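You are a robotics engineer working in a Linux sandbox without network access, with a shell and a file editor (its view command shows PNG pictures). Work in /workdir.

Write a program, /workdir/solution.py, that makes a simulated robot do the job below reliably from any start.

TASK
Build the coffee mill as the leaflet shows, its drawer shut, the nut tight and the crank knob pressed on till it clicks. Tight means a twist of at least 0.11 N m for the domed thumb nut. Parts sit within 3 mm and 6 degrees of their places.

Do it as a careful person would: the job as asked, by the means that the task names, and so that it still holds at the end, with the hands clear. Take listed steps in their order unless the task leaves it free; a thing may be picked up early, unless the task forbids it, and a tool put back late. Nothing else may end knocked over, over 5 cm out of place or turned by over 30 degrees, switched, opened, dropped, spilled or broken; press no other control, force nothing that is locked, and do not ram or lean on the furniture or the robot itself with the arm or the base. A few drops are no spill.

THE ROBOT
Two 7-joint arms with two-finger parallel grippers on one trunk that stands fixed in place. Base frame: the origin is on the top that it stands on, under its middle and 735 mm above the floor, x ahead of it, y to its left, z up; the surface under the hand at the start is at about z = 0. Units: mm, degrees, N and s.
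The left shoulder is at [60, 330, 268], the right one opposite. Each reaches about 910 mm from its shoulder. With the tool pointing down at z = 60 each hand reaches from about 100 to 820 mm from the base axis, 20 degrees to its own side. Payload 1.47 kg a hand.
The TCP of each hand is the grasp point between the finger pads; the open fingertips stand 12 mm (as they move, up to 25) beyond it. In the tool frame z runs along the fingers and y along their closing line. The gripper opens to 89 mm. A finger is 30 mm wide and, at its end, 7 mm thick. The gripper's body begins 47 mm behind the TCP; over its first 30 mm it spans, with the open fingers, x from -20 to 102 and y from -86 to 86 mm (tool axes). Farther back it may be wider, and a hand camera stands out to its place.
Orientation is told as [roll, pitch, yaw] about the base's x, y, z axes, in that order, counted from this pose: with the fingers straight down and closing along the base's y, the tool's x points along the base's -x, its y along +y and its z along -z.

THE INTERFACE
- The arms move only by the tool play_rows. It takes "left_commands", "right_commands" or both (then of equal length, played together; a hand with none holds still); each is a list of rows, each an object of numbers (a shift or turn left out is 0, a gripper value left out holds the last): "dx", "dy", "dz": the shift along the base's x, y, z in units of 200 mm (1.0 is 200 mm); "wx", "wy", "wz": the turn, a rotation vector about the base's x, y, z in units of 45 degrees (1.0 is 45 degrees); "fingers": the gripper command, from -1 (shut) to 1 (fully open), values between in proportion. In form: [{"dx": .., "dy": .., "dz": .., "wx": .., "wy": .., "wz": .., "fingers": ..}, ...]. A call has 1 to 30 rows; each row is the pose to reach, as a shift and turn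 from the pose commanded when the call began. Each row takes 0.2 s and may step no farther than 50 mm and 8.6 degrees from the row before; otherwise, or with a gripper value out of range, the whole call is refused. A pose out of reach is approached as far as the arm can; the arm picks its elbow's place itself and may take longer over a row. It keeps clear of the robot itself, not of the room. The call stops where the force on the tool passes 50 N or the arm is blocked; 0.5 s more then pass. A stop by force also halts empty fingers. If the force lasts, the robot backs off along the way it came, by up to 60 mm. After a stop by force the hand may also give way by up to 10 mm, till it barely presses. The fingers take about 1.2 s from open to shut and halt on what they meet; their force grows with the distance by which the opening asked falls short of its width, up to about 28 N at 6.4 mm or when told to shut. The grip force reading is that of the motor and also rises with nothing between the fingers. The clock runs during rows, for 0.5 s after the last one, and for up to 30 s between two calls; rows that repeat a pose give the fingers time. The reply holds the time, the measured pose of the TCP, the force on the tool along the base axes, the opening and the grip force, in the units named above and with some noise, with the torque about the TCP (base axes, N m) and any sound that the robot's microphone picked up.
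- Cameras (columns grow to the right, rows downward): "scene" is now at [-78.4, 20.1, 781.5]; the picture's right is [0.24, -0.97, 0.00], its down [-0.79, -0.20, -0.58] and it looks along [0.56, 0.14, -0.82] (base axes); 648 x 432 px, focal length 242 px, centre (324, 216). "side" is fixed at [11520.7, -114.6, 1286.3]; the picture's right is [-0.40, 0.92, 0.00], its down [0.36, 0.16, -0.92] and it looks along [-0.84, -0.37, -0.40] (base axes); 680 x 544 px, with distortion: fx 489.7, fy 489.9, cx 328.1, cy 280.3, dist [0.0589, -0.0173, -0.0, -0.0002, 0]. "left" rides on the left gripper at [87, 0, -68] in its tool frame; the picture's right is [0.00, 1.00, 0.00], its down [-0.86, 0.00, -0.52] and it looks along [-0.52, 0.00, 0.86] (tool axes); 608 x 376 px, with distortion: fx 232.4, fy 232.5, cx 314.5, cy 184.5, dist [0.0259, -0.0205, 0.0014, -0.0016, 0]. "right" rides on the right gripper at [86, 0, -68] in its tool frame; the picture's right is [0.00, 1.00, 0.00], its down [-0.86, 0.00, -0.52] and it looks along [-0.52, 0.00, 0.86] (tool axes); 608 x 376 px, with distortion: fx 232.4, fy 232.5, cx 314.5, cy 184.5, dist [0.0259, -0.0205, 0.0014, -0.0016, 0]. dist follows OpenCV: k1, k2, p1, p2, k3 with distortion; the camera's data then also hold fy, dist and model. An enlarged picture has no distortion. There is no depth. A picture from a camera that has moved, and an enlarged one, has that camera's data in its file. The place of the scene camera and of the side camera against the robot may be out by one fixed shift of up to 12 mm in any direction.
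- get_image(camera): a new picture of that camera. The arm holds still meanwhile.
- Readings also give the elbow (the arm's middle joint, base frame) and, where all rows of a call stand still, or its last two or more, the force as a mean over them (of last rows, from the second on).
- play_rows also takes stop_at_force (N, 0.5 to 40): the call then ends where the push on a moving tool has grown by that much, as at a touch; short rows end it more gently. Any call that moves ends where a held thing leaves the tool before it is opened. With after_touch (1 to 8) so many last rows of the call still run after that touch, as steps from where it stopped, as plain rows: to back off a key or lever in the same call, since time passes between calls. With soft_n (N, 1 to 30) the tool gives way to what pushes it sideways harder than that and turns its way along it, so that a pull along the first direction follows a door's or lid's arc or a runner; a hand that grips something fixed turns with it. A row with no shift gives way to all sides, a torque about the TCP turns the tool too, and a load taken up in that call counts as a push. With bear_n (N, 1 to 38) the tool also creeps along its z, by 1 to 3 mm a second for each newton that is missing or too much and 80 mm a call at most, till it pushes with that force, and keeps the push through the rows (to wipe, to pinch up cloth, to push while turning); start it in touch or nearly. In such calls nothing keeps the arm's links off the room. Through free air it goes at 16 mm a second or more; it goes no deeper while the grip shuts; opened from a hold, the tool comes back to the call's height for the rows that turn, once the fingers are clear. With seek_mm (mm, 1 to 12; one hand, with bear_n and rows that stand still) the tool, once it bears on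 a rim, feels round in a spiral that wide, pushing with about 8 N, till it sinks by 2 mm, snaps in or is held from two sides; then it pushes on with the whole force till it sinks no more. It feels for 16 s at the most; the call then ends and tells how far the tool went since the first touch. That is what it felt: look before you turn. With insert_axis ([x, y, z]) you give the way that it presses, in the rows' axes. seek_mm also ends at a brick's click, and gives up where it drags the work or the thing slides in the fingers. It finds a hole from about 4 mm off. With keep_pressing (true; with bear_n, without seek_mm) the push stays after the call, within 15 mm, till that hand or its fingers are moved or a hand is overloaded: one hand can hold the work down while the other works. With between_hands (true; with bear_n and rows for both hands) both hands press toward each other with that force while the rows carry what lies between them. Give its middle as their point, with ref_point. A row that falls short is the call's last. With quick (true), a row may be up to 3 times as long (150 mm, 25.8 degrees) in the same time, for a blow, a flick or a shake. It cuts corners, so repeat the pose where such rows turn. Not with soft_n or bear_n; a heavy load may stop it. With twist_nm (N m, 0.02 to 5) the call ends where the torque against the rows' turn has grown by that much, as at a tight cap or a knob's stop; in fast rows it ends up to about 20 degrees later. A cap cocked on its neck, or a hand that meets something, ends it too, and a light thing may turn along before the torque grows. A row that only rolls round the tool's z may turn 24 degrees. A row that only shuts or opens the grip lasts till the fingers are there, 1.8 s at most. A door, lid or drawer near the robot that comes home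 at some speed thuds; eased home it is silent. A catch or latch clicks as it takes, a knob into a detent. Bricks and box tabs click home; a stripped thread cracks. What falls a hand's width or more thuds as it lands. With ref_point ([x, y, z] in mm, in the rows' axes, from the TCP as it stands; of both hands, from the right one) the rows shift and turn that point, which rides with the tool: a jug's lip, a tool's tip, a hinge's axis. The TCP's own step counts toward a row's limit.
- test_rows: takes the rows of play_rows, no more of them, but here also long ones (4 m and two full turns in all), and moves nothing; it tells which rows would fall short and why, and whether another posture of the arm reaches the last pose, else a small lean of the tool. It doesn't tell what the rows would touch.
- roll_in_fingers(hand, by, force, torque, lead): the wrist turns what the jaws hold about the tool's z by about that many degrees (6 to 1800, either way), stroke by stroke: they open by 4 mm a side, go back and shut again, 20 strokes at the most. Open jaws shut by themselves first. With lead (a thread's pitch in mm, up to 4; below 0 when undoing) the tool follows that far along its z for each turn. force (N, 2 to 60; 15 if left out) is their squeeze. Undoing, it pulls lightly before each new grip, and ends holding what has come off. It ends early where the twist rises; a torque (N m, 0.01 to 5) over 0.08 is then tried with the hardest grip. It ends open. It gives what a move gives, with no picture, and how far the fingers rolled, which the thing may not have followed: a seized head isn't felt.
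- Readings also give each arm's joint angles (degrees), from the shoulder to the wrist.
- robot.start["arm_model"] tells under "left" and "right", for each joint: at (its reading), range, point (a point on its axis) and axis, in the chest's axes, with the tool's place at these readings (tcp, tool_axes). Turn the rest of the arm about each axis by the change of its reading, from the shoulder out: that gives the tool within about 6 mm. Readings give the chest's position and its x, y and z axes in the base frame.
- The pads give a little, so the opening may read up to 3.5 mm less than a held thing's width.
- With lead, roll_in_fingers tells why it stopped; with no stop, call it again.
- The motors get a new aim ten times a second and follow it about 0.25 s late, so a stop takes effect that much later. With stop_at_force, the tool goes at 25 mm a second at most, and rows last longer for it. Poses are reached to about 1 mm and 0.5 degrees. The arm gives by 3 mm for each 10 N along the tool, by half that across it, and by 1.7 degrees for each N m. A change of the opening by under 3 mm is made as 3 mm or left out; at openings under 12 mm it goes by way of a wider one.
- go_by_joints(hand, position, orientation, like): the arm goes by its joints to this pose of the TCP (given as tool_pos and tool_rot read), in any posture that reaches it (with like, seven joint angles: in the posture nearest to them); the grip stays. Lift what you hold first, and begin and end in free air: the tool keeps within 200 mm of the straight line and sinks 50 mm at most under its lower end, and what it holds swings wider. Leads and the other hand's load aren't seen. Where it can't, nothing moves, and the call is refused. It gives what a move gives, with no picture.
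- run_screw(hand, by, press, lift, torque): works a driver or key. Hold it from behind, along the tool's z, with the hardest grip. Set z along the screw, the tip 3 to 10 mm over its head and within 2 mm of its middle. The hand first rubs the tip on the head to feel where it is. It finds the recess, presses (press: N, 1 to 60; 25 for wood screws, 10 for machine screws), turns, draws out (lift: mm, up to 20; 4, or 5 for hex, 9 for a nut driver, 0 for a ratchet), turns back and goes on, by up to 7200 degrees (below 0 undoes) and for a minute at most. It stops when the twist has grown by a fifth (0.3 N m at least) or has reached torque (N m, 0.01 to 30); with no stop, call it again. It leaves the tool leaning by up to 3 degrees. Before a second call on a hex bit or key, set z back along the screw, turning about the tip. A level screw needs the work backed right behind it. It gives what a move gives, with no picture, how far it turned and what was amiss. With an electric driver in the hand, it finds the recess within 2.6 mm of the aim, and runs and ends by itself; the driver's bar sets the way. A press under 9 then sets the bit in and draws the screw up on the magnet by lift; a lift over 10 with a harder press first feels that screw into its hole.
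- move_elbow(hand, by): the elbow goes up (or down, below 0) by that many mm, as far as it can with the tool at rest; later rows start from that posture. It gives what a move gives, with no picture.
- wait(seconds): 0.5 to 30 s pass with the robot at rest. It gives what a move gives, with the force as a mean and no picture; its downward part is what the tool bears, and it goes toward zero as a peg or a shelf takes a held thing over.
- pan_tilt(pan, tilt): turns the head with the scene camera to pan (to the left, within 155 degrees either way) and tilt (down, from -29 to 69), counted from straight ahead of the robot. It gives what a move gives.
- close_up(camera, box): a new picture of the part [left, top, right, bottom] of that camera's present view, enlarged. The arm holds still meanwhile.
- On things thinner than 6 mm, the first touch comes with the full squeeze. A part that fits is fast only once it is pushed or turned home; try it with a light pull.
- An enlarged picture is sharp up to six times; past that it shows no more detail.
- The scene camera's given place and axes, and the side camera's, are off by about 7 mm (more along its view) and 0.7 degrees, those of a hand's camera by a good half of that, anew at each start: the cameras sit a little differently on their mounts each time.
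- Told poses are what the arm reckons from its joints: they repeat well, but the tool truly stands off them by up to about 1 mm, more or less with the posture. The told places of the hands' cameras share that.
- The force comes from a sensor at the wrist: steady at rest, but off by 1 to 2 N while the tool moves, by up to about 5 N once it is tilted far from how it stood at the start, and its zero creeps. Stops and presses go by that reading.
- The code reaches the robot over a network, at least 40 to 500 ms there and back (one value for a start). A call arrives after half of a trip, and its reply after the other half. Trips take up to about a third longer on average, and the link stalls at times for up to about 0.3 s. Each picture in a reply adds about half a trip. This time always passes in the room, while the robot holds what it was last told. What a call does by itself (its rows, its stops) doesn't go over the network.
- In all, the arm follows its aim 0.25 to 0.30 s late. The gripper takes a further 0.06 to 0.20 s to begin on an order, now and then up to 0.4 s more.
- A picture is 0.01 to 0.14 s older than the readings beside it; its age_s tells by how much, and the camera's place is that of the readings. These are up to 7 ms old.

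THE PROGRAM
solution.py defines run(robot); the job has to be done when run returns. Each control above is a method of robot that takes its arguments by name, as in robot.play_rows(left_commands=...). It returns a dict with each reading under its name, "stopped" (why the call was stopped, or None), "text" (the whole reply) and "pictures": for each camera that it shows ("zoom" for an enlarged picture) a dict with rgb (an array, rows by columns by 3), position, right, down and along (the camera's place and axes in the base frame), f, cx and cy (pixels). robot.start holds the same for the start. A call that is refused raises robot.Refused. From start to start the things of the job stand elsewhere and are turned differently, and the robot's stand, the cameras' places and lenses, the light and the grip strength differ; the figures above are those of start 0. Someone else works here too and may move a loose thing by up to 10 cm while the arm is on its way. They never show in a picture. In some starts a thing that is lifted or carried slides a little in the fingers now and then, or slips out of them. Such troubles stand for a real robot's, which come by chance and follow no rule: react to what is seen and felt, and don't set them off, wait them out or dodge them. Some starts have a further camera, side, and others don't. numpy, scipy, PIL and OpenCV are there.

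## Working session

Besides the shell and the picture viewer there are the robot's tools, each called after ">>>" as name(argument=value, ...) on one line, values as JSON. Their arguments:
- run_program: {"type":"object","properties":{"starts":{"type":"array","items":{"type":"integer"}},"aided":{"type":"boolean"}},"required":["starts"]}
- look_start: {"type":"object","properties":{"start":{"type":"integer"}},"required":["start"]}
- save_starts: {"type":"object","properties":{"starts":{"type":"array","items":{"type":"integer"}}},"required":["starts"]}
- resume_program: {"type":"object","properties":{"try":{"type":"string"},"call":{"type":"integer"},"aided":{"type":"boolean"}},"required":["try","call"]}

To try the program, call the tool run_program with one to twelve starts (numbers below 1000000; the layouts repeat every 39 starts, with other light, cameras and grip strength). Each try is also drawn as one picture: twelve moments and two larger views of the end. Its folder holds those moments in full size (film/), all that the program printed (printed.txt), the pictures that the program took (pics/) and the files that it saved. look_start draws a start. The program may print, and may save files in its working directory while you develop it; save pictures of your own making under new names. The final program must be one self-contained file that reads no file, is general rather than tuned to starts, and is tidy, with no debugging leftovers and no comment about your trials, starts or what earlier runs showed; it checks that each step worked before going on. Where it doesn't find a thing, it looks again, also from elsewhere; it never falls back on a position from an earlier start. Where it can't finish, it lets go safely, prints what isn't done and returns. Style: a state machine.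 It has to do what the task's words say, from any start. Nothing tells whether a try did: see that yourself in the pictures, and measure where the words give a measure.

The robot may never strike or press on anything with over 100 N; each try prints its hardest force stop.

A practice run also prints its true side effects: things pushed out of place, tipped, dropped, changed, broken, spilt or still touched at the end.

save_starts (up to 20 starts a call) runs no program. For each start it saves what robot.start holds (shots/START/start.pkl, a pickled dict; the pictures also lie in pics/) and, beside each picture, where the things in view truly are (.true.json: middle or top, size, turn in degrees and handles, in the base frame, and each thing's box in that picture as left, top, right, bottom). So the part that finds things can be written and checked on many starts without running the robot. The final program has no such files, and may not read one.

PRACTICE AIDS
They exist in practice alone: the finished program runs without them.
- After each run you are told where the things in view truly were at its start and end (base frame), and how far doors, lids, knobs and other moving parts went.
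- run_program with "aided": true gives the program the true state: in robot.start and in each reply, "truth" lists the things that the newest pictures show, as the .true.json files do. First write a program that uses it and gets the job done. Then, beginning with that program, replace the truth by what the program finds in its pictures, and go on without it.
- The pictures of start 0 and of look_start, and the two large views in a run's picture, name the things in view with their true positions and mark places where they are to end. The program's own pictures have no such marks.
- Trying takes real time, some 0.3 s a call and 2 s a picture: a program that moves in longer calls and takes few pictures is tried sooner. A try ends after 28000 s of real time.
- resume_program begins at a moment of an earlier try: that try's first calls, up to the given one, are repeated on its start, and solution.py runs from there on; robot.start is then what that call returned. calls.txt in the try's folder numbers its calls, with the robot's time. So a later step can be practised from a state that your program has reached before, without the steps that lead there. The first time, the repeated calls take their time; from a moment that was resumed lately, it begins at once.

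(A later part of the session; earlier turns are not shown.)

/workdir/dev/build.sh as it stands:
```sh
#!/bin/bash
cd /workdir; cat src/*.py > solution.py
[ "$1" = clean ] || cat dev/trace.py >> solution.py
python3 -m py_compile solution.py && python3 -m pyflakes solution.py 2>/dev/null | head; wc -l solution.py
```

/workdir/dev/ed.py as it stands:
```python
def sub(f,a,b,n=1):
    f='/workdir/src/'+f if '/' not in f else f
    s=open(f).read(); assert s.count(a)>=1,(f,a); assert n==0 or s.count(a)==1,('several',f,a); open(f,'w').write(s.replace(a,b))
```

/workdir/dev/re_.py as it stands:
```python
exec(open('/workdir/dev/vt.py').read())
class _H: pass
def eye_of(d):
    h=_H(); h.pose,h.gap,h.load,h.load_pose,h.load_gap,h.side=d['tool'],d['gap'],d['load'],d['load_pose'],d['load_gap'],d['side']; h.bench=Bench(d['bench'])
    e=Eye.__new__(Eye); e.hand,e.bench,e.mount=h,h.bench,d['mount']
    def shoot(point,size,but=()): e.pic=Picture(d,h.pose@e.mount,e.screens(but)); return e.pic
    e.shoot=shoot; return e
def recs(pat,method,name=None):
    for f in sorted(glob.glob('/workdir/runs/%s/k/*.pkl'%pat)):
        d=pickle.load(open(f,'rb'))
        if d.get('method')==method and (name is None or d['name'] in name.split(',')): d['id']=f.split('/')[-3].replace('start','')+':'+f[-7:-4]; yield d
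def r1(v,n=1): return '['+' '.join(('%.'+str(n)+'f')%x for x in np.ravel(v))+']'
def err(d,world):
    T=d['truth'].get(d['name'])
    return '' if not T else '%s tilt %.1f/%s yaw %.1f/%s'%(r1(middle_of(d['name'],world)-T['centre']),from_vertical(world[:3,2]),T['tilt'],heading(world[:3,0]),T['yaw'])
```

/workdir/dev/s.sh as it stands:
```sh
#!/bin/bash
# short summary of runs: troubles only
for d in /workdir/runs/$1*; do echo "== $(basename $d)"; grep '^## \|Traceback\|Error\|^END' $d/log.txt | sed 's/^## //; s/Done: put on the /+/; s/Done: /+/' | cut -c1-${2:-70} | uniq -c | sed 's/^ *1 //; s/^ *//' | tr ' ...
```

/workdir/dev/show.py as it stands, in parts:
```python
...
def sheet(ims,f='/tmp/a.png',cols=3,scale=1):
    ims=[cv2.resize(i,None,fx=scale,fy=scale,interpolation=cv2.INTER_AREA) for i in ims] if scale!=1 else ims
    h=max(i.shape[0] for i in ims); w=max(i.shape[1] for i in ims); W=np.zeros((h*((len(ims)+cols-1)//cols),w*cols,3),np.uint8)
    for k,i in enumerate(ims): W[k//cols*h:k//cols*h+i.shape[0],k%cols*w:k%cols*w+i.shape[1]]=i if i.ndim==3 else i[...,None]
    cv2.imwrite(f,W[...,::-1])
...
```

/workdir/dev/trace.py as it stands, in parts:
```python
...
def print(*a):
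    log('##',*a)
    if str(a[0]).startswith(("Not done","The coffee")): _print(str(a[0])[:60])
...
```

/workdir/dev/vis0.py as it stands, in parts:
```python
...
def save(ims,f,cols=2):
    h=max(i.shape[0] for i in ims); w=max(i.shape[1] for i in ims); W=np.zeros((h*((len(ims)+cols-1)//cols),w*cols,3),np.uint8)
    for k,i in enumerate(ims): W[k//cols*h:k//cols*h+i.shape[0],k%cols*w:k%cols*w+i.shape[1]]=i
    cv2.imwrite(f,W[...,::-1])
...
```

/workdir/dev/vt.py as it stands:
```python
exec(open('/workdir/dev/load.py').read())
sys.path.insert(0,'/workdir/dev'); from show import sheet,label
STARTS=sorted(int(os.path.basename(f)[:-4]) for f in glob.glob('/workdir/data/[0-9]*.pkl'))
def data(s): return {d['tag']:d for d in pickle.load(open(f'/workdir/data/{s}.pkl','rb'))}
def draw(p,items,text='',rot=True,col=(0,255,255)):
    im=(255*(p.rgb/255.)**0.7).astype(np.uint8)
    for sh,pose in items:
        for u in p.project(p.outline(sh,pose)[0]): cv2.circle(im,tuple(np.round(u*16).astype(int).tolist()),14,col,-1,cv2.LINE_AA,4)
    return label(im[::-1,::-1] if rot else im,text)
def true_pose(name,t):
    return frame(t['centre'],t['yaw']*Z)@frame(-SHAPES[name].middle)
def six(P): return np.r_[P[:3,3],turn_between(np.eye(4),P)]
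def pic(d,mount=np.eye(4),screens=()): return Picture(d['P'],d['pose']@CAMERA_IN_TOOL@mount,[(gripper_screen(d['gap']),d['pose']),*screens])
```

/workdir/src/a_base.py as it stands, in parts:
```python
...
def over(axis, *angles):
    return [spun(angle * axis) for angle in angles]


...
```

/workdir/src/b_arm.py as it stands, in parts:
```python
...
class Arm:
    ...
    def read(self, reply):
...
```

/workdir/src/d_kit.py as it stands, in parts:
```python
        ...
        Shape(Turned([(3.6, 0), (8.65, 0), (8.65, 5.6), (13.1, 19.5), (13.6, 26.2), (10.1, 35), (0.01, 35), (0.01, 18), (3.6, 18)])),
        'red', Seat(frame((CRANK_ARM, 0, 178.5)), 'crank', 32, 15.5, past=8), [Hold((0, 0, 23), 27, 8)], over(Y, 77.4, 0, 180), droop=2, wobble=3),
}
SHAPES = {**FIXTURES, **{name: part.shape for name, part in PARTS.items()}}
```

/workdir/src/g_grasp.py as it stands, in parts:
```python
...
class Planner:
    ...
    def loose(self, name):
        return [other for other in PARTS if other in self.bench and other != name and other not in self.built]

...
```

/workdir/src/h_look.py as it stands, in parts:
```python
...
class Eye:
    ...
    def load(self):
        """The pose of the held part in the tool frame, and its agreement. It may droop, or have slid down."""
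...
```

```bash
cd /workdir && cat > /tmp/t.py <<'EOF'
exec(open('/workdir/dev/re_.py').read())
ims=[]
for i in ('042_68:034','040_61:081','037_9:087','042_59:076','042_63:096','037_10:048'):
    r,n=i.split(':'); a,b=r.split('_')
    d=pickle.load(open(f'/workdir/runs/{a}_start{b}/k/{n}.pkl','rb')); d['id']=i
    e=eye_of(d); p,ag=e.loose(*d['args']); print(i,'%.2f'%ag,err(d,p),'| old %.2f'%d['out'][1],err(d,d['out'][0]),'| in',err(d,d['args'][1]))
    ims.append(draw(e.pic,[(SHAPES[d['name']],p)],i))
sheet(ims,3,'/tmp/a.png') if False else None
import inspect; print(inspect.getsource(sheet))
H=min(im.shape[0] for im in ims); W=min(im.shape[1] for im in ims)
from PIL import Image
rows=[np.hstack([cv2.resize(np.asarray(im),(500,310)) for im in ims[i:i+3]]) for i in (0,3)]
Image.fromarray(np.vstack(rows)).save('/tmp/a.png')
EOF
python3 /tmp/t.py
```

```text
042_68:034 0.79 [3.9 0.8 -8.9] tilt 180.0/0 yaw 175.8/-26.0 | old 0.79 [3.9 0.8 -8.9] tilt 180.0/0 yaw 175.8/-26.0 | in [1.1 -1.0 -8.9] tilt 180.0/0 yaw 176.5/-26.0
040_61:081 0.64 [2.6 -0.1 -2.0] tilt 76.0/77 yaw 154.9/-95.0 | old 0.79 [2.6 -0.1 -2.0] tilt 76.0/77 yaw 154.9/-95.0 | in [1.1 -0.6 0.3] tilt 77.3/77 yaw -178.8/-95.0
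037_9:087 0.65 [-0.7 0.5 0.2] tilt 77.3/77 yaw 174.1/-90.0 | old 0.79 [1.1 0.1 -1.2] tilt 75.9/77 yaw 178.5/-90.0 | in [0.3 0.4 0.3] tilt 77.3/77 yaw 173.8/-90.0
042_59:076 0.69 [0.4 -0.2 0.3] tilt 77.4/77 yaw -30.1/60.0 | old 0.84 [-1.1 0.5 -1.2] tilt 76.1/77 yaw -37.0/60.0 | in [1.4 -1.2 0.3] tilt 77.4/77 yaw -30.1/60.0
042_63:096 0.83 [1.3 1.3 -4.5] tilt 0.1/6 yaw 154.9/155.0 | old 0.83 [1.3 1.3 -4.5] tilt 0.1/6 yaw 154.9/155.0 | in [1.8 2.5 -4.5] tilt 0.0/6 yaw 154.9/155.0
037_10:048 0.94 [-2.6 1.0 -4.5] tilt 0.1/5 yaw 166.6/167.0 | old 0.94 [-2.6 1.0 -4.5] tilt 0.1/5 yaw 166.6/167.0 | in [0.6 0.9 -4.5] tilt 0.0/5 yaw 166.4/167.0
def sheet(ims,f='/tmp/a.png',cols=3,scale=1):
    ims=[cv2.resize(i,None,fx=scale,fy=scale,interpolation=cv2.INTER_AREA) for i in ims] if scale!=1 else ims
    h=max(i.shape[0] for i in ims); w=max(i.shape[1] for i in ims); W=np.zeros((h*((len(ims)+cols-1)//cols),w*cols,3),np.uint8)
    for k,i in enumerate(ims): W[k//cols*h:k//cols*h+i.shape[0],k%cols*w:k%cols*w+i.shape[1]]=i if i.ndim==3 else i[...,None]
    cv2.imwrite(f,W[...,::-1])
```

View /tmp/a.png

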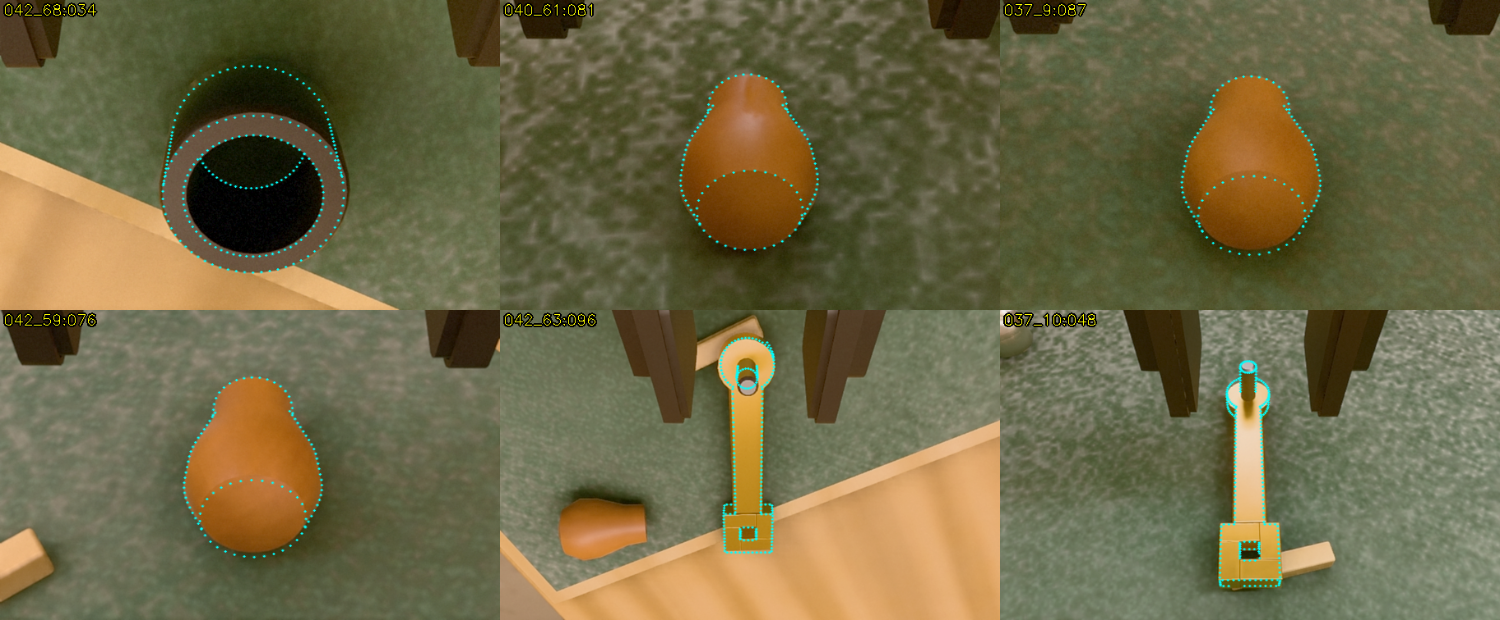

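```bash
cd /workdir && cat > /tmp/e.py <<'EOF'
exec(open('/workdir/dev/ed.py').read())
sub('d_kit.py', "over(Y, 77.4, 0, 180), droop=2, wobble=3),", "over(Y, 77.4, 0, 180),\n        droop=2, wobble=3, clarity=0.6),")
EOF
python3 /tmp/e.py; dev/build.sh; ls dev/*.txt
```

```text
2107 solution.py
ls: cannot access 'dev/*.txt': No such file or directory
```

>>> run_program(starts=[60,63,71,72,73,74,75,76,77,78,79,80], aided=true)

```text
start 60: the program ran to its end; ended at 1330 s after 653 calls; force stops 0; side effects: none; picture: runs/043_start60/film.png
truly, at the start (base frame, mm): grounds drawer middle [699.0, 232.0, 34.0], turned 109.0 degrees; mill spindle middle [715.0, 108.0, 73.0], turned -180.0 degrees; cone burr middle [887.0, 95.0, 22.0], turned -139.0 degrees; ring burr middle [823.0, 334.0, 24.0], turned 60.0 degrees; bean hopper middle [404.0, 117.0, 31.0], turned 111.0 degrees; copper hopper lid middle [233.0, 40.0, 21.0], turned 171.0 degrees; setting ring middle [327.0, 308.0, 13.0], turned -57.0 degrees; mill crank middle [509.0, 354.0, 22.0], turned 52.0 degrees; domed thumb nut middle [271.0, 276.0, 19.0], turned 117.0 degrees; wooden crank knob middle [251.0, 196.0, 21.0], turned 162.0 degrees; coffee mill leaflet middle [555.0, -63.0, 142.0], turned 180.0 degrees; inlaid mill case middle [555.0, 152.0, 58.0], turned 180.0 degrees; coffee mill board middle [555.0, 108.0, 14.0], turned 180.0 degrees
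truly, at the end (base frame, mm): grounds drawer middle [555.0, 170.0, 44.0], turned -180.0 degrees; mill spindle middle [555.0, 152.0, 134.0], turned 171.0 degrees; cone burr middle [555.0, 152.0, 103.0], turned 77.0 degrees; ring burr middle [555.0, 151.0, 102.0], turned 0.0 degrees; bean hopper middle [556.0, 152.0, 129.0], turned -131.0 degrees; copper hopper lid middle [555.0, 152.0, 157.0], turned -145.0 degrees; setting ring middle [555.0, 152.0, 173.0], turned -68.0 degrees; mill crank middle [516.0, 153.0, 191.0], turned 179.0 degrees; domed thumb nut middle [554.0, 152.0, 196.0], turned -168.0 degrees; wooden crank knob middle [476.0, 154.0, 203.0], turned -118.0 degrees
The coffee mill is built.

start 63: the program ran to its end; ended at 1311 s after 631 calls; force stops 0; side effects: none; picture: runs/043_start63/film.png
truly, at the start (base frame, mm): grounds drawer middle [267.0, -307.0, 34.0], turned 125.0 degrees; mill spindle middle [385.0, -108.0, 73.0], turned 0.0 degrees; cone burr middle [219.0, -119.0, 22.0], turned -93.0 degrees; ring burr middle [494.0, -353.0, 24.0], turned -178.0 degrees; bean hopper middle [732.0, -100.0, 31.0], turned -83.0 degrees; copper hopper lid middle [874.0, -88.0, 21.0], turned 147.0 degrees; setting ring middle [574.0, -361.0, 13.0], turned 163.0 degrees; mill crank middle [895.0, -254.0, 26.0], turned 155.0 degrees; domed thumb nut middle [598.0, -272.0, 19.0], turned 152.0 degrees; wooden crank knob middle [897.0, -326.0, 21.0], turned -33.0 degrees; coffee mill leaflet middle [545.0, 63.0, 142.0], turned 0.0 degrees; inlaid mill case middle [545.0, -152.0, 58.0], turned 0.0 degrees; coffee mill board middle [545.0, -108.0, 14.0], turned 0.0 degrees
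truly, at the end (base frame, mm): grounds drawer middle [546.0, -170.0, 44.0], turned 1.0 degrees; mill spindle middle [545.0, -152.0, 134.0], turned 173.0 degrees; cone burr middle [546.0, -152.0, 103.0], turned -129.0 degrees; ring burr middle [546.0, -152.0, 102.0], turned 77.0 degrees; bean hopper middle [546.0, -152.0, 129.0], turned -74.0 degrees; copper hopper lid middle [545.0, -152.0, 157.0], turned 58.0 degrees; setting ring middle [545.0, -152.0, 173.0], turned -82.0 degrees; mill crank middle [584.0, -152.0, 191.0], turned 0.0 degrees; domed thumb nut middle [546.0, -152.0, 196.0], turned -88.0 degrees; wooden crank knob middle [624.0, -152.0, 204.0], turned -170.0 degrees
The coffee mill is built.

start 71: the program ran to its end; ended at 1082 s after 487 calls; force stops 0; side effects: none; picture: runs/043_start71/film.png
truly, at the start (base frame, mm): grounds drawer middle [350.0, -299.0, 34.0], turned -177.0 degrees; mill spindle middle [385.0, -108.0, 73.0], turned 0.0 degrees; cone burr middle [209.0, -102.0, 22.0], turned 47.0 degrees; ring burr middle [252.0, -263.0, 24.0], turned 113.0 degrees; bean hopper middle [715.0, -108.0, 31.0], turned 0.0 degrees; copper hopper lid middle [845.0, -138.0, 21.0], turned 0.0 degrees; setting ring middle [481.0, -335.0, 13.0], turned -167.0 degrees; mill crank middle [601.0, -323.0, 22.0], turned -32.0 degrees; domed thumb nut middle [697.0, -197.0, 19.0], turned -96.0 degrees; wooden crank knob middle [514.0, -276.0, 21.0], turned -144.0 degrees; coffee mill leaflet middle [545.0, 63.0, 142.0], turned 0.0 degrees; inlaid mill case middle [545.0, -152.0, 58.0], turned 0.0 degrees; coffee mill board middle [545.0, -108.0, 14.0], turned 0.0 degrees
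truly, at the end (base frame, mm): grounds drawer middle [545.0, -171.0, 44.0], turned 0.0 degrees; mill spindle middle [545.0, -153.0, 134.0], turned -172.0 degrees; cone burr middle [544.0, -153.0, 103.0], turned -2.0 degrees; ring burr middle [544.0, -152.0, 102.0], turned 162.0 degrees; bean hopper middle [544.0, -153.0, 129.0], turned 11.0 degrees; copper hopper lid middle [544.0, -153.0, 157.0], turned -69.0 degrees; setting ring middle [544.0, -153.0, 173.0], turned -164.0 degrees; mill crank middle [584.0, -154.0, 191.0], turned -1.0 degrees; domed thumb nut middle [545.0, -153.0, 196.0], turned 39.0 degrees; wooden crank knob middle [623.0, -154.0, 203.0], turned 95.0 degrees
The coffee mill is built.

start 72: the program ran to its end; ended at 1224 s after 532 calls; force stops 0; side effects: none; picture: runs/043_start72/film.png
truly, at the start (base frame, mm): grounds drawer middle [435.0, -309.0, 34.0], turned 40.0 degrees; mill spindle middle [385.0, -108.0, 73.0], turned 0.0 degrees; cone burr middle [224.0, -101.0, 22.0], turned -26.0 degrees; ring burr middle [215.0, -156.0, 24.0], turned -86.0 degrees; bean hopper middle [691.0, -100.0, 31.0], turned -170.0 degrees; copper hopper lid middle [846.0, -112.0, 21.0], turned -45.0 degrees; setting ring middle [575.0, -367.0, 13.0], turned 95.0 degrees; mill crank middle [869.0, -304.0, 22.0], turned -177.0 degrees; domed thumb nut middle [617.0, -290.0, 19.0], turned 127.0 degrees; wooden crank knob middle [686.0, -269.0, 21.0], turned 102.0 degrees; coffee mill leaflet middle [545.0, 63.0, 142.0], turned 0.0 degrees; inlaid mill case middle [545.0, -152.0, 58.0], turned 0.0 degrees
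truly, at the end (base frame, mm): grounds drawer middle [546.0, -171.0, 44.0], turned 0.0 degrees; mill spindle middle [545.0, -152.0, 134.0], turned 172.0 degrees; cone burr middle [545.0, -153.0, 103.0], turned -35.0 degrees; ring burr middle [545.0, -152.0, 102.0], turned 105.0 degrees; bean hopper middle [545.0, -152.0, 129.0], turned -165.0 degrees; copper hopper lid middle [545.0, -152.0, 157.0], turned -22.0 degrees; setting ring middle [545.0, -152.0, 173.0], turned -94.0 degrees; mill crank middle [584.0, -152.0, 191.0], turned 1.0 degrees; domed thumb nut middle [545.0, -152.0, 196.0], turned -104.0 degrees; wooden crank knob middle [624.0, -151.0, 203.0], turned -102.0 degrees
The coffee mill is built.

start 73: the program ran to its end; ended at 1193 s after 482 calls; force stops 0; side effects: none; picture: runs/043_start73/film.png
truly, at the start (base frame, mm): grounds drawer middle [351.0, -320.0, 34.0], turned -85.0 degrees; mill spindle middle [385.0, -108.0, 73.0], turned 0.0 degrees; cone burr middle [274.0, -55.0, 22.0], turned -14.0 degrees; ring burr middle [357.0, -203.0, 24.0], turned -110.0 degrees; bean hopper middle [715.0, -108.0, 31.0], turned 0.0 degrees; copper hopper lid middle [879.0, -100.0, 21.0], turned 108.0 degrees; setting ring middle [778.0, -284.0, 13.0], turned 30.0 degrees; mill crank middle [923.0, -248.0, 22.0], turned 159.0 degrees; domed thumb nut middle [649.0, -325.0, 19.0], turned -6.0 degrees; wooden crank knob middle [711.0, -364.0, 21.0], turned 6.0 degrees; coffee mill leaflet middle [545.0, 63.0, 142.0], turned 0.0 degrees; inlaid mill case middle [545.0, -152.0, 58.0], turned 0.0 degrees; coffee mill board middle [545.0, -108.0, 14.0], turned 0.0 degrees
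truly, at the end (base frame, mm): grounds drawer middle [546.0, -170.0, 44.0], turned 0.0 degrees; mill spindle middle [545.0, -153.0, 134.0], turned 172.0 degrees; cone burr middle [545.0, -153.0, 103.0], turned 125.0 degrees; ring burr middle [545.0, -152.0, 102.0], turned -96.0 degrees; bean hopper middle [545.0, -152.0, 129.0], turned 14.0 degrees; copper hopper lid middle [544.0, -152.0, 157.0], turned 37.0 degrees; setting ring middle [544.0, -153.0, 173.0], turned 104.0 degrees; mill crank middle [584.0, -153.0, 191.0], turned 0.0 degrees; domed thumb nut middle [545.0, -153.0, 196.0], turned 131.0 degrees; wooden crank knob middle [623.0, -153.0, 204.0], turned -115.0 degrees
The coffee mill is built.

start 74: the program ran to its end; ended at 1210 s after 480 calls; force stops 0; side effects: none; picture: runs/043_start74/film.png
truly, at the start (base frame, mm): grounds drawer middle [200.0, -219.0, 34.0], turned -172.0 degrees; mill spindle middle [385.0, -158.0, 73.0], turned 0.0 degrees; cone burr middle [249.0, -116.0, 22.0], turned 126.0 degrees; ring burr middle [258.0, -349.0, 24.0], turned 40.0 degrees; bean hopper middle [713.0, -177.0, 31.0], turned 166.0 degrees; copper hopper lid middle [866.0, -184.0, 21.0], turned 75.0 degrees; setting ring middle [448.0, -314.0, 13.0], turned 137.0 degrees; mill crank middle [635.0, -327.0, 22.0], turned 152.0 degrees; domed thumb nut middle [741.0, -421.0, 19.0], turned 45.0 degrees; wooden crank knob middle [550.0, -350.0, 21.0], turned 40.0 degrees; inlaid mill case middle [545.0, -202.0, 58.0], turned 0.0 degrees; coffee mill leaflet middle [545.0, 13.0, 142.0], turned 0.0 degrees; coffee mill board middle [545.0, -158.0, 14.0], turned 0.0 degrees
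truly, at the end (base frame, mm): grounds drawer middle [544.0, -221.0, 44.0], turned 0.0 degrees; mill spindle middle [545.0, -203.0, 133.0], turned 172.0 degrees; cone burr middle [545.0, -203.0, 103.0], turned 91.0 degrees; ring burr middle [546.0, -203.0, 102.0], turned -80.0 degrees; bean hopper middle [545.0, -203.0, 129.0], turned 166.0 degrees; copper hopper lid middle [544.0, -203.0, 157.0], turned 15.0 degrees; setting ring middle [544.0, -203.0, 173.0], turned 46.0 degrees; mill crank middle [583.0, -203.0, 191.0], turned 0.0 degrees; domed thumb nut middle [545.0, -203.0, 196.0], turned -102.0 degrees; wooden crank knob middle [623.0, -203.0, 204.0], turned -152.0 degrees
The coffee mill is built.

start 75: the program ran to its end; ended at 1170 s after 534 calls; force stops 0; side effects: none; picture: runs/043_start75/film.png
truly, at the start (base frame, mm): grounds drawer middle [354.0, -263.0, 34.0], turned 52.0 degrees; mill spindle middle [385.0, -108.0, 73.0], turned 0.0 degrees; cone burr middle [444.0, -123.0, 22.0], turned 165.0 degrees; ring burr middle [226.0, -189.0, 24.0], turned 178.0 degrees; bean hopper middle [715.0, -108.0, 31.0], turned 0.0 degrees; copper hopper lid middle [889.0, -75.0, 21.0], turned -78.0 degrees; setting ring middle [727.0, -202.0, 13.0], turned 175.0 degrees; mill crank middle [837.0, -251.0, 29.0], turned 45.0 degrees; domed thumb nut middle [530.0, -364.0, 19.0], turned -147.0 degrees; wooden crank knob middle [546.0, -290.0, 21.0], turned 25.0 degrees; coffee mill leaflet middle [545.0, 63.0, 142.0], turned 0.0 degrees; inlaid mill case middle [545.0, -152.0, 58.0], turned 0.0 degrees; coffee mill board middle [545.0, -108.0, 14.0], turned 0.0 degrees
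truly, at the end (base frame, mm): grounds drawer middle [545.0, -171.0, 44.0], turned 0.0 degrees; mill spindle middle [545.0, -153.0, 134.0], turned 173.0 degrees; cone burr middle [545.0, -153.0, 103.0], turned 128.0 degrees; bean hopper middle [545.0, -152.0, 129.0], turned 15.0 degrees; copper hopper lid middle [544.0, -152.0, 157.0], turned -8.0 degrees; setting ring middle [544.0, -152.0, 173.0], turned 169.0 degrees; mill crank middle [584.0, -153.0, 191.0], turned 0.0 degrees; domed thumb nut middle [545.0, -153.0, 196.0], turned 132.0 degrees; wooden crank knob middle [623.0, -153.0, 204.0], turned -71.0 degrees
The coffee mill is built.

start 76: the program ran to its end; ended at 1304 s after 595 calls; force stops 0; side effects: none; picture: runs/043_start76/film.png
truly, at the start (base frame, mm): grounds drawer middle [362.0, -315.0, 34.0], turned -94.0 degrees; mill spindle middle [385.0, -108.0, 73.0], turned 0.0 degrees; cone burr middle [234.0, -90.0, 22.0], turned -150.0 degrees; ring burr middle [504.0, -349.0, 24.0], turned 105.0 degrees; bean hopper middle [733.0, -110.0, 31.0], turned -95.0 degrees; copper hopper lid middle [893.0, -92.0, 21.0], turned 161.0 degrees; setting ring middle [685.0, -218.0, 13.0], turned 0.0 degrees; mill crank middle [696.0, -238.0, 29.0], turned -44.0 degrees; domed thumb nut middle [855.0, -340.0, 19.0], turned -66.0 degrees; wooden crank knob middle [626.0, -316.0, 21.0], turned 141.0 degrees; coffee mill leaflet middle [545.0, 63.0, 142.0], turned 0.0 degrees; inlaid mill case middle [545.0, -152.0, 58.0], turned 0.0 degrees; coffee mill board middle [545.0, -108.0, 14.0], turned 0.0 degrees
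truly, at the end (base frame, mm): grounds drawer middle [545.0, -171.0, 44.0], turned 0.0 degrees; mill spindle middle [546.0, -151.0, 134.0], turned 173.0 degrees; cone burr middle [546.0, -152.0, 103.0], turned 150.0 degrees; ring burr middle [545.0, -152.0, 102.0], turned 54.0 degrees; bean hopper middle [545.0, -150.0, 129.0], turned -96.0 degrees; copper hopper lid middle [546.0, -150.0, 157.0], turned 127.0 degrees; setting ring middle [547.0, -150.0, 173.0], turned 73.0 degrees; mill crank middle [586.0, -149.0, 190.0], turned 0.0 degrees; domed thumb nut middle [548.0, -149.0, 196.0], turned 127.0 degrees; wooden crank knob middle [626.0, -148.0, 202.0], turned -93.0 degrees
The coffee mill is built.

start 77: the program ran to its end; ended at 1230 s after 583 calls; force stops 0; side effects: none; picture: runs/043_start77/film.png
truly, at the start (base frame, mm): grounds drawer middle [309.0, -331.0, 34.0], turned -52.0 degrees; mill spindle middle [385.0, -108.0, 73.0], turned 0.0 degrees; cone burr middle [273.0, -74.0, 22.0], turned 108.0 degrees; ring burr middle [394.0, -192.0, 24.0], turned -120.0 degrees; bean hopper middle [704.0, -126.0, 31.0], turned -170.0 degrees; copper hopper lid middle [862.0, -82.0, 21.0], turned -127.0 degrees; setting ring middle [494.0, -370.0, 13.0], turned -115.0 degrees; mill crank middle [855.0, -348.0, 22.0], turned 101.0 degrees; domed thumb nut middle [570.0, -276.0, 19.0], turned 139.0 degrees; wooden crank knob middle [574.0, -333.0, 21.0], turned -142.0 degrees; inlaid mill case middle [545.0, -152.0, 58.0], turned 0.0 degrees; coffee mill leaflet middle [545.0, 63.0, 142.0], turned 0.0 degrees; coffee mill board middle [545.0, -108.0, 14.0], turned 0.0 degrees
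truly, at the end (base frame, mm): grounds drawer middle [545.0, -171.0, 44.0], turned 0.0 degrees; mill spindle middle [544.0, -154.0, 133.0], turned 171.0 degrees; cone burr middle [545.0, -153.0, 103.0], turned -123.0 degrees; ring burr middle [545.0, -153.0, 102.0], turned 124.0 degrees; bean hopper middle [545.0, -153.0, 129.0], turned -161.0 degrees; copper hopper lid middle [544.0, -153.0, 157.0], turned 158.0 degrees; setting ring middle [544.0, -153.0, 173.0], turned 8.0 degrees; mill crank middle [583.0, -154.0, 191.0], turned 0.0 degrees; domed thumb nut middle [544.0, -153.0, 196.0], turned -37.0 degrees; wooden crank knob middle [622.0, -154.0, 204.0], turned -118.0 degrees
The coffee mill is built.

start 78: the program ran to its end; ended at 1187 s after 537 calls; force stops 0; side effects: none; picture: runs/043_start78/film.png
truly, at the start (base frame, mm): grounds drawer middle [578.0, 355.0, 34.0], turned -90.0 degrees; mill spindle middle [715.0, 108.0, 73.0], turned 180.0 degrees; cone burr middle [745.0, 62.0, 22.0], turned -176.0 degrees; ring burr middle [863.0, 302.0, 24.0], turned -93.0 degrees; bean hopper middle [385.0, 108.0, 31.0], turned 180.0 degrees; copper hopper lid middle [244.0, 122.0, 21.0], turned -94.0 degrees; setting ring middle [183.0, 219.0, 13.0], turned 13.0 degrees; mill crank middle [228.0, 336.0, 22.0], turned 139.0 degrees; domed thumb nut middle [657.0, 290.0, 19.0], turned 46.0 degrees; wooden crank knob middle [484.0, 296.0, 21.0], turned -92.0 degrees; coffee mill leaflet middle [555.0, -63.0, 142.0], turned 180.0 degrees; inlaid mill case middle [555.0, 152.0, 58.0], turned 180.0 degrees; coffee mill board middle [555.0, 108.0, 14.0], turned 180.0 degrees
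truly, at the end (base frame, mm): grounds drawer middle [555.0, 170.0, 44.0], turned 180.0 degrees; mill spindle middle [555.0, 153.0, 134.0], turned 172.0 degrees; cone burr middle [556.0, 152.0, 103.0], turned -160.0 degrees; ring burr middle [555.0, 152.0, 102.0], turned -154.0 degrees; bean hopper middle [555.0, 152.0, 129.0], turned -55.0 degrees; copper hopper lid middle [555.0, 152.0, 157.0], turned -63.0 degrees; setting ring middle [555.0, 152.0, 173.0], turned 145.0 degrees; mill crank middle [516.0, 153.0, 191.0], turned -180.0 degrees; domed thumb nut middle [555.0, 153.0, 196.0], turned -20.0 degrees; wooden crank knob middle [477.0, 153.0, 204.0], turned 127.0 degrees
The coffee mill is built.

start 79: the program ran to its end; ended at 1455 s after 671 calls; force stops 0; side effects: none; picture: runs/043_start79/film.png
truly, at the start (base frame, mm): grounds drawer middle [562.0, 282.0, 34.0], turned 107.0 degrees; mill spindle middle [715.0, 108.0, 73.0], turned -180.0 degrees; cone burr middle [857.0, 109.0, 22.0], turned 45.0 degrees; ring burr middle [755.0, 168.0, 24.0], turned -135.0 degrees; bean hopper middle [405.0, 125.0, 31.0], turned 20.0 degrees; copper hopper lid middle [241.0, 97.0, 21.0], turned 117.0 degrees; setting ring middle [244.0, 348.0, 13.0], turned 177.0 degrees; mill crank middle [376.0, 245.0, 26.0], turned 158.0 degrees; domed thumb nut middle [340.0, 361.0, 19.0], turned -2.0 degrees; wooden crank knob middle [274.0, 224.0, 21.0], turned -128.0 degrees; coffee mill leaflet middle [555.0, -62.0, 142.0], turned -180.0 degrees; inlaid mill case middle [555.0, 152.0, 58.0], turned -180.0 degrees; coffee mill board middle [555.0, 108.0, 14.0], turned -180.0 degrees
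truly, at the end (base frame, mm): grounds drawer middle [555.0, 171.0, 44.0], turned -180.0 degrees; bean hopper middle [556.0, 153.0, 129.0], turned 137.0 degrees; copper hopper lid middle [556.0, 154.0, 157.0], turned 154.0 degrees; setting ring middle [556.0, 154.0, 173.0], turned -12.0 degrees; mill crank middle [517.0, 153.0, 191.0], turned -179.0 degrees; domed thumb nut middle [555.0, 154.0, 196.0], turned 86.0 degrees; wooden crank knob middle [477.0, 152.0, 204.0], turned -25.0 degrees
The coffee mill is built.

start 80: the program ran to its end; ended at 1377 s after 649 calls; force stops 0; side effects: none; picture: runs/043_start80/film.png
truly, at the start (base frame, mm): grounds drawer middle [403.0, -336.0, 34.0], turned -92.0 degrees; mill spindle middle [385.0, -158.0, 73.0], turned 0.0 degrees; cone burr middle [215.0, -195.0, 22.0], turned -124.0 degrees; ring burr middle [285.0, -241.0, 24.0], turned 52.0 degrees; bean hopper middle [693.0, -175.0, 31.0], turned 72.0 degrees; copper hopper lid middle [866.0, -179.0, 21.0], turned -22.0 degrees; setting ring middle [592.0, -400.0, 13.0], turned -11.0 degrees; mill crank middle [898.0, -350.0, 22.0], turned 154.0 degrees; domed thumb nut middle [672.0, -327.0, 19.0], turned -170.0 degrees; wooden crank knob middle [630.0, -297.0, 21.0], turned -76.0 degrees; coffee mill leaflet middle [545.0, 13.0, 142.0], turned 0.0 degrees; inlaid mill case middle [545.0, -202.0, 58.0], turned 0.0 degrees
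truly, at the end (base frame, mm): grounds drawer middle [544.0, -219.0, 44.0], turned -1.0 degrees; mill spindle middle [543.0, -201.0, 133.0], turned 172.0 degrees; cone burr middle [543.0, -201.0, 103.0], turned -141.0 degrees; ring burr middle [543.0, -201.0, 102.0], turned 89.0 degrees; bean hopper middle [543.0, -202.0, 129.0], turned 59.0 degrees; copper hopper lid middle [543.0, -201.0, 157.0], turned -91.0 degrees; setting ring middle [543.0, -201.0, 173.0], turned 46.0 degrees; mill crank middle [582.0, -201.0, 191.0], turned -1.0 degrees; domed thumb nut middle [543.0, -201.0, 196.0], turned 31.0 degrees; wooden crank knob middle [621.0, -202.0, 204.0], turned -107.0 degrees
The coffee mill is built.
```

```bash
cd /workdir && dev/s.sh 043 90 | sed 's/+[a-z ]*|//g'
```

```text
== 043_start60
INSERT: the drawer caught 95 mm before its place|ALIGN: the ring burr slipped out of the fingers|PICK: the setting ring slipped out of the fingers|PICK: the knob slipped out of the fingers|The coffee mill is built.|END t1330 real 2645 cpu 332|
== 043_start63
ALIGN: the lid slipped out of the fingers|PICK: the fingers met something on their way in|The coffee mill is built.|END t1311 real 2516 cpu 310|
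== 043_start71
The coffee mill is built.|END t1082 real 2223 cpu 253|
== 043_start72
CHECK: the crank has not gone home|PICK: the fingers closed to 0.0 mm on the nut|The coffee mill is built.|END t1224 real 2342 cpu 244|
== 043_start73
The coffee mill is built.|END t1193 real 2203 cpu 209|
== 043_start74
The coffee mill is built.|END t1210 real 2322 cpu 231|
== 043_start75
ALIGN: the spindle slipped out of the fingers|The coffee mill is built.|END t1170 real 2308 cpu 286|
== 043_start76
PICK: the drawer is not as it was seen|PICK: the spindle is not as it was seen|PICK: the crank lies otherwise than it seemed|The coffee mill is built.|END t1304 real 2620 cpu 365|
== 043_start77
The coffee mill is built.|END t1230 real 2479 cpu 325|
== 043_start78
2 ALIGN: the setting ring slipped out of the fingers|The coffee mill is built.|END t1187 real 2229 cpu 234|
== 043_start79
PICK: the fingers closed to 68.1 mm on the drawer|PICK: the fingers closed to 0.0 mm on the cone|PICK: the crank is not as it was seen|PICK: the nut slipped out of the fingers|The coffee mill is built.|END t1454 real 2749 cpu 452|
== 043_start80
INSERT: the drawer caught 94 mm before its place|INSERT: the drawer caught 95 mm before its place|INSERT: the hopper caught 11 mm before its place|The coffee mill is built.|END t1377 real 2504 cpu 229|
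```

```bash
cd /workdir && grep -n 'TIGHTEN' -A200 runs/043_start76/log.txt | cut -c1-220 | head -120
```

```text
444:TIGHTEN nut call 439 t888 real 1853 cpu 332
445-    440 r go_b t896 [544.3 -247.6 319.1] [-0 30 -90] F [-0.4 -1.2 0.1] g 42.0 
446-  P101 case case 0.92 [544.5 -152.4 9.0] y0.4 t0.0  | err [-0.5 0.3 0.0] true y0.0 t0 0.6s
447-  P102 crank crank 0.91 [545.4 -151.3 179.5] y177.1 t10.4  | err [-0.6 -0.3 -1.4] true y177.0 t9 0.7s
448-    445 r go_b t904 [359.5 -439.9 417.8] [0 0 160] F [-0.1 -0.9 0.2] g 42.0 
449-    446 l play1 t905 [359.8 439.2 417.8] [0 -0 -160] F [0.5 -0.1 0.0] g 49.9 
450-    447 l go_b t908 [497.8 -16.8 341.0] [-26 -55 50] F [1.2 -0.8 0.0] g 49.9 
451-    448 l go_b t910 [402.2 -143.9 221.2] [0 -62 -3] F [1.0 -0.3 0.3] g 49.9 
452-    449 l play1 t911 [402.6 -143.4 201.9] [0 -62 -3] F [1.3 -0.4 0.2] g 49.9 
453-    450 l play1 t913 [402.9 -144.4 201.3] [0 -62 -3] F [1.3 -0.4 0.0] g 49.9 
454-    451 l play14f t916 [460.0 -147.2 170.1] [0 -62 -3] F [1.2 -0.2 0.2] g 49.9 
455-    452 l play1 t918 [459.0 -147.1 169.8] [0 -62 -3] F [1.2 -0.2 0.1] g 22.9 
456-    453 r play1 t919 [359.9 -439.7 417.6] [0 0 160] F [0.0 -0.7 0.2] g 39.2 
457-    454 r go_b t922 [545.0 -152.6 286.9] [0 -0 -160] F [0.1 -1.4 0.1] g 39.2 
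458-    455 r play1 t924 [544.9 -151.4 285.8] [0 -0 -160] F [0.0 -1.2 0.1] g 39.2 
459-    456 r play14f t927 [545.9 -151.7 221.7] [0 -0 -160] F [-0.3 -1.0 0.3] g 39.2 
460-    457 r roll t990 [544.9 -152.7 218.3] [-1 -0 50] F [-0.2 -1.2 -0.2] g 33.2  fingers rolled: 1050.0 strokes: 7
461-    458 r roll t1051 [543.5 -153.0 215.7] [-0 -0 50] F [-0.2 -1.2 0.0] g 33.7  fingers rolled: 900.0 strokes: 6
462-    459 r roll t1085 [544.2 -154.8 214.7] [1 0 -132] F [-0.6 -0.8 0.1] g 34.3 the twist at the wrist rose to the torque asked for fingers rolled: 231.0 strokes: 4
463-    460 r play1 t1086 [544.2 -154.8 214.6] [1 0 -132] F [-0.6 -0.8 0.1] g 40.5 
464-    461 r play4 t1088 [545.5 -151.5 285.6] [0 0 -160] F [-0.4 -1.4 -0.2] g 40.5 
465-    462 r go_b t1090 [359.3 -440.0 418.4] [-0 0 160] F [-0.4 -1.1 0.2] g 40.5 
466-    463 l play1 t1091 [459.7 -146.7 170.3] [0 -62 -3] F [1.2 -0.2 -0.1] g 49.9 
467-    464 l play3 t1093 [402.2 -143.7 201.0] [0 -62 -3] F [1.1 -0.2 -0.1] g 49.9 
468-    465 l go_b t1094 [421.4 -124.5 260.8] [-6 -61 7] F [1.3 0.3 0.2] g 49.9 
469-    466 l go_b t1096 [483.9 357.2 417.8] [-26 -13 146] F [0.1 0.3 0.0] g 49.9 
470-    467 l go_b t1098 [359.5 440.5 418.0] [0 -0 -160] F [0.5 0.3 -0.1] g 49.9 
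471-    468 r go_b t1101 [544.4 -234.8 330.3] [-0 -40 90] F [-0.3 -0.8 -0.4] g 40.5 
472-  P103 case case 0.87 [544.7 -153.0 9.0] y0.2 t0.0  | err [-0.3 -0.3 0.0] true y0.0 t0 0.6s
473-  P104 seated nut 0.95 [543.4 -153.3 186.2] y0.1 t1.6  | err [-0.8 -0.1 0.2] true y-57.0 t1 0.5s
474-## Done: tighten the nut
475-CHOOSE nut call 472 t1101 real 2327 cpu 338
476-PLAN nut call 472 t1101 real 2327 cpu 338
477-  plan knob final tilt 7>-70 lift 0.0 w 27 47 [] at [630 -310 39] to [452 -144 216]
478-PICK knob call 472 t1101 real 2332 cpu 343
479-    473 r play1 t1111 [544.1 -235.3 330.4] [-0 -40 90] F [-0.4 -1.0 -0.3] g 47.3 
480-    474 r go_b t1114 [629.5 -298.4 102.6] [7 -7 -134] F [-0.5 -0.7 0.3] g 47.3 
481-  P105 loose knob 0.72 [614.9 -329.7 17.4] y51.0 t77.3  | err [-0.3 -0.4 0.2] true y141.0 t77 0.6s
482-    477 r play1 t1117 [627.6 -297.5 102.6] [8 -7 -132] F [-0.4 -1.5 0.4] g 47.3 
483-    478 r play14f t1120 [628.5 -309.2 39.1] [8 -7 -132] F [-0.3 -1.1 0.0] g 47.3 
484-    479 r play5 t1122 [629.1 -309.2 39.1] [8 -7 -132] F [-0.3 -1.3 -0.2] g 47.3 
485-    480 r play1 t1123 [629.1 -309.2 39.1] [8 -7 -132] F [-0.2 -1.2 -0.1] g 26.4 
486-    481 r play5f t1125 [628.9 -309.3 59.2] [8 -7 -132] F [-0.3 -1.1 0.1] g 26.4 
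487-ALIGN knob call 481 t1125 real 2352 cpu 343
488-    482 r go_b t1128 [586.2 -272.1 179.2] [26 -4 -151] F [0.0 -1.8 0.2] g 26.4 
489-    483 r go_b t1130 [552.2 -238.5 239.5] [39 18 -162] F [-0.3 -1.2 0.3] g 26.4 
490-    484 r go_b t1132 [489.1 -157.9 248.1] [0 70 162] F [-0.3 -1.6 0.8] g 26.4 
491-  P106 load knob 0.84 [505.5 -163.2 219.4] y-10.7 t3.0 moved [0.1 0.1 0.0] [-0.2 2.9 0.2] | err [-0.4 0.1 -0.1] true y81.0 t0 2.0s
492-  P107 case case 0.88 [543.5 -153.2 9.0] y0.9 t0.0  | err [-1.5 -0.4 0.0] true y0.0 t0 0.7s
493-  P108 crank crank 0.99 [543.1 -152.8 178.0] y176.7 t0.0  | err [-0.4 0.4 0.5] true y177.0 t1 0.7s
494-    491 r play2 t1141 [449.9 -143.9 249.3] [1 67 163] F [0.1 -1.5 0.3] g 26.4 
495-INSERT knob call 491 t1141 real 2379 cpu 348
496-    492 r play3f t1142 [450.5 -143.7 237.7] [1 67 163] F [-0.3 -1.0 0.1] g 26.4 
497-    493 r play5 t1144 [450.6 -143.8 237.3] [1 67 163] F [0.1 -1.9 0.8] g 26.4 
498-    494 r play12f t1147 [450.6 -143.4 216.0] [0 67 163] F [-0.7 -1.0 1.9] g 26.4 TOUCH
499-    495 r play1 t1148 [450.6 -143.5 216.0] [0 67 163] F [-0.3 -1.1 1.0] g 46.9 
500-    496 r play3 t1150 [392.5 -125.7 240.5] [0 67 163] F [-0.1 -1.4 0.6] g 46.9 
501-CHECK knob call 496 t1150 real 2396 cpu 348
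502-    497 r go_b t1151 [401.5 -170.2 281.4] [3 60 152] F [-0.7 -1.6 0.4] g 46.9 
503-    498 r go_b t1154 [465.4 -231.8 333.3] [0 -40 90] F [-0.4 -1.0 -0.8] g 46.9 
504-  P109 case case 0.89 [544.5 -155.0 9.0] y-0.4 t0.0  | err [-0.5 -2.3 0.0] true y0.0 t0 0.6s
505-  P110 seated knob 0.97 [464.8 -145.5 183.0] y175.3 t1.6  | err [0.3 2.3 -2.5] true y83.0 t2 0.5s
506-## Done: put on the knob
507-CHOOSE knob call 502 t1154 real 2406 cpu 350
508-CLICK knob call 502 t1154 real 2406 cpu 350
509-    503 r go_b t1163 [544.5 -249.0 319.5] [0 30 -90] F [-0.5 -0.9 -0.6] g 46.9 
510-  P111 case case 0.94 [545.0 -152.2 9.0] y0.3 t0.0  | err [-0.0 0.6 0.0] true y0.0 t0 0.6s
511-  P112 crank crank 0.78 [542.8 -152.8 178.0] y176.0 t0.0  | err [0.3 -0.1 0.5] true y176.0 t2 0.7s
512-    508 r play1 t1168 [544.5 -248.9 319.6] [0 30 -90] F [-0.5 -1.0 -0.5] g 80.1 
513-    509 r go_b t1170 [465.6 -219.0 219.7] [-86 5 -177] F [-0.6 -1.1 -0.1] g 80.1 
514-    510 r play1 t1171 [464.7 -220.2 200.0] [-90 0 -180] F [-0.7 -1.1 -0.4] g 80.1 
515-    511 r play1 t1172 [464.6 -220.0 200.1] [-90 0 -180] F [-0.5 -1.0 -0.3] g 80.1 
516-    512 r play14f t1176 [464.6 -155.2 199.5] [-90 0 -180] F [0.3 -1.5 -0.1] g 80.1 
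517-    513 r play1 t1177 [464.6 -155.3 199.9] [-90 0 -180] F [0.1 -1.1 -0.2] g 49.9 
518-    514 r play1 t1183 [464.9 -155.2 199.7] [-90 -0 -180] F [0.7 -1.2 -2.3] g 44.0  heard: snap
519-    515 r play1 t1184 [464.9 -155.2 199.6] [-90 -0 -180] F [-0.3 -1.1 -0.2] g 79.6 
520-    516 r play3 t1186 [464.9 -220.6 199.6] [-90 -0 -180] F [-0.2 -0.8 -0.2] g 79.6 
521-## Done: click the knob home
522-CHOOSE knob call 516 t1186 real 2445 cpu 352
523-AIM knob call 516 t1186 real 2445 cpu 352
524-    517 r go_b t1187 [484.2 -224.0 259.9] [-57 30 -149] F [-0.5 -1.0 0.2] g 79.6 
525-    518 r go_b t1189 [545.2 -245.8 320.2] [0 30 -90] F [-0.3 -1.2 0.0] g 79.6 
526-  P113 case case 0.93 [544.6 -152.2 9.0] y0.2 t0.0  | err [-0.4 0.5 0.0] true y0.0 t0 0.6s
527-  P114 crank crank 0.85 [543.1 -152.4 178.0] y175.7 t0.0  | err [-0.3 0.5 0.5] true y176.0 t1 0.7s
528-    523 r play1 t1194 [545.1 -246.6 319.8] [0 30 -90] F [-0.3 -0.8 -0.3] g 39.6 
529-    524 r go_b t1196 [542.2 -152.8 280.0] [-0 0 -70] F [-0.4 -0.8 0.1] g 39.6 
530-    525 r play1 t1197 [542.1 -152.9 279.9] [0 0 -70] F [-0.1 -0.8 0.2] g 39.6 
531-    526 r play14f t1200 [542.2 -152.5 215.1] [0 0 -70] F [0.0 -0.8 0.0] g 39.6 
532-    527 r play1 t1202 [542.1 -152.5 215.1] [0 0 -70] F [0.3 -0.8 0.2] g 22.9 
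533-    528 r play24 t1207 [542.0 -152.1 215.3] [-0 0 114] F [-0.1 -0.7 0.6] g 22.9 
534-    529 r play5 t1209 [542.7 -152.3 215.2] [-0 0 115] F [-0.4 -1.0 0.7] g 22.9 
535-    530 r play1 t1210 [542.6 -152.3 215.2] [-0 0 115] F [-0.3 -0.9 0.4] g 40.5 
536-    531 r play3 t1212 [542.2 -152.3 280.0] [-0 0 115] F [-0.6 -0.9 0.1] g 40.5 
537-AIM knob call 531 t1212 real 2499 cpu 354
538-    532 r go_b t1215 [462.9 -199.3 319.6] [0 30 -150] F [-0.3 -0.5 -0.1] g 40.5 
539-  P115 case case 0.93 [545.2 -152.3 9.0] y0.3 t0.0  | err [0.2 0.4 0.0] true y0.0 t0 0.6s
540-  P116 crank crank 0.93 [545.6 -152.8 178.0] y4.0 t0.0  | err [1.0 0.9 -0.5] true y4.0 t0 0.7s
541-    537 r play1 t1220 [463.0 -199.1 319.7] [0 30 -150] F [-0.2 -0.5 0.0] g 40.5 
542-    538 r go_b t1222 [546.9 -152.8 280.2] [-0 -0 -160] F [-0.4 -0.8 0.5] g 40.5 
543-    539 r play1 t1223 [546.6 -152.8 280.0] [-0 -0 -160] F [-0.4 -0.7 0.4] g 40.5 
544-    540 r play14f t1226 [546.3 -152.9 215.3] [-0 -0 -160] F [-0.2 -0.8 0.2] g 40.5 
545-    541 r play1 t1228 [546.5 -152.8 215.8] [-0 -0 -160] F [0.0 -0.7 0.3] g 22.9 
546-    542 r play3 t1229 [546.7 -152.5 215.7] [-0 0 -164] F [-0.3 -0.8 2.7] g 22.9 
547-    543 r play5 t1231 [545.7 -152.2 215.6] [0 0 -164] F [1.3 -1.4 2.4] g 22.9 
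548-    544 r play1 t1232 [545.4 -152.0 215.1] [0 0 -164] F [0.3 -0.7 0.0] g 40.0 
549-    545 r play3 t1233 [545.1 -152.2 279.6] [0 0 -164] F [-0.1 -0.9 -0.4] g 40.0 
550-AIM knob call 545 t1233 real 2530 cpu 356
551-    546 r go_b t1235 [463.6 -199.6 319.3] [0 30 -150] F [-0.7 -1.1 -0.2] g 40.0 
552-  P117 case case 0.93 [545.1 -152.8 9.0] y0.2 t0.0  | err [0.1 -0.1 0.0] true y0.0 t0 0.6s
553-  P118 crank crank 0.87 [545.1 -152.8 178.0] y0.2 t0.0  | err [-0.3 0.3 -0.5] true y0.0 t0 0.8s
554-## Done: turn the crank as the leaflet shows
555-CHOOSE knob call 550 t1235 real 2539 cpu 357
556-SHUT knob call 550 t1235 real 2539 cpu 357
557-    551 r go_b t1242 [546.0 -254.8 194.7] [-0 -20 90] F [0.0 -1.5 0.3] g 40.0 
558-  P119 case case 0.93 [544.9 -151.9 9.0] y0.2 t0.0  | err [-0.1 0.8 0.0] true y0.0 t0 0.6s
559-  P120 seated drawer 0.89 [544.8 -205.7 20.0] y0.3 t1.2  | err [-0.3 -0.0 0.1] true y0.0 t0 0.6s
560-    556 r play1 t1248 [545.1 -254.7 194.6] [-0 -20 90] F [0.1 -0.9 0.4] g 0.0 
561-    557 r go_b t1249 [545.4 -256.5 122.9] [0 -0 90] F [-0.4 -1.0 0.2] g 0.0 
562-    558 r play1 t1250 [545.3 -256.4 123.1] [0 -0 90] F [-0.4 -1.0 0.3] g 0.0 
563-    559 r play14f t1254 [545.2 -256.6 57.7] [0 -0 90] F [-0.2 -1.1 -0.2] g 0.0 
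```

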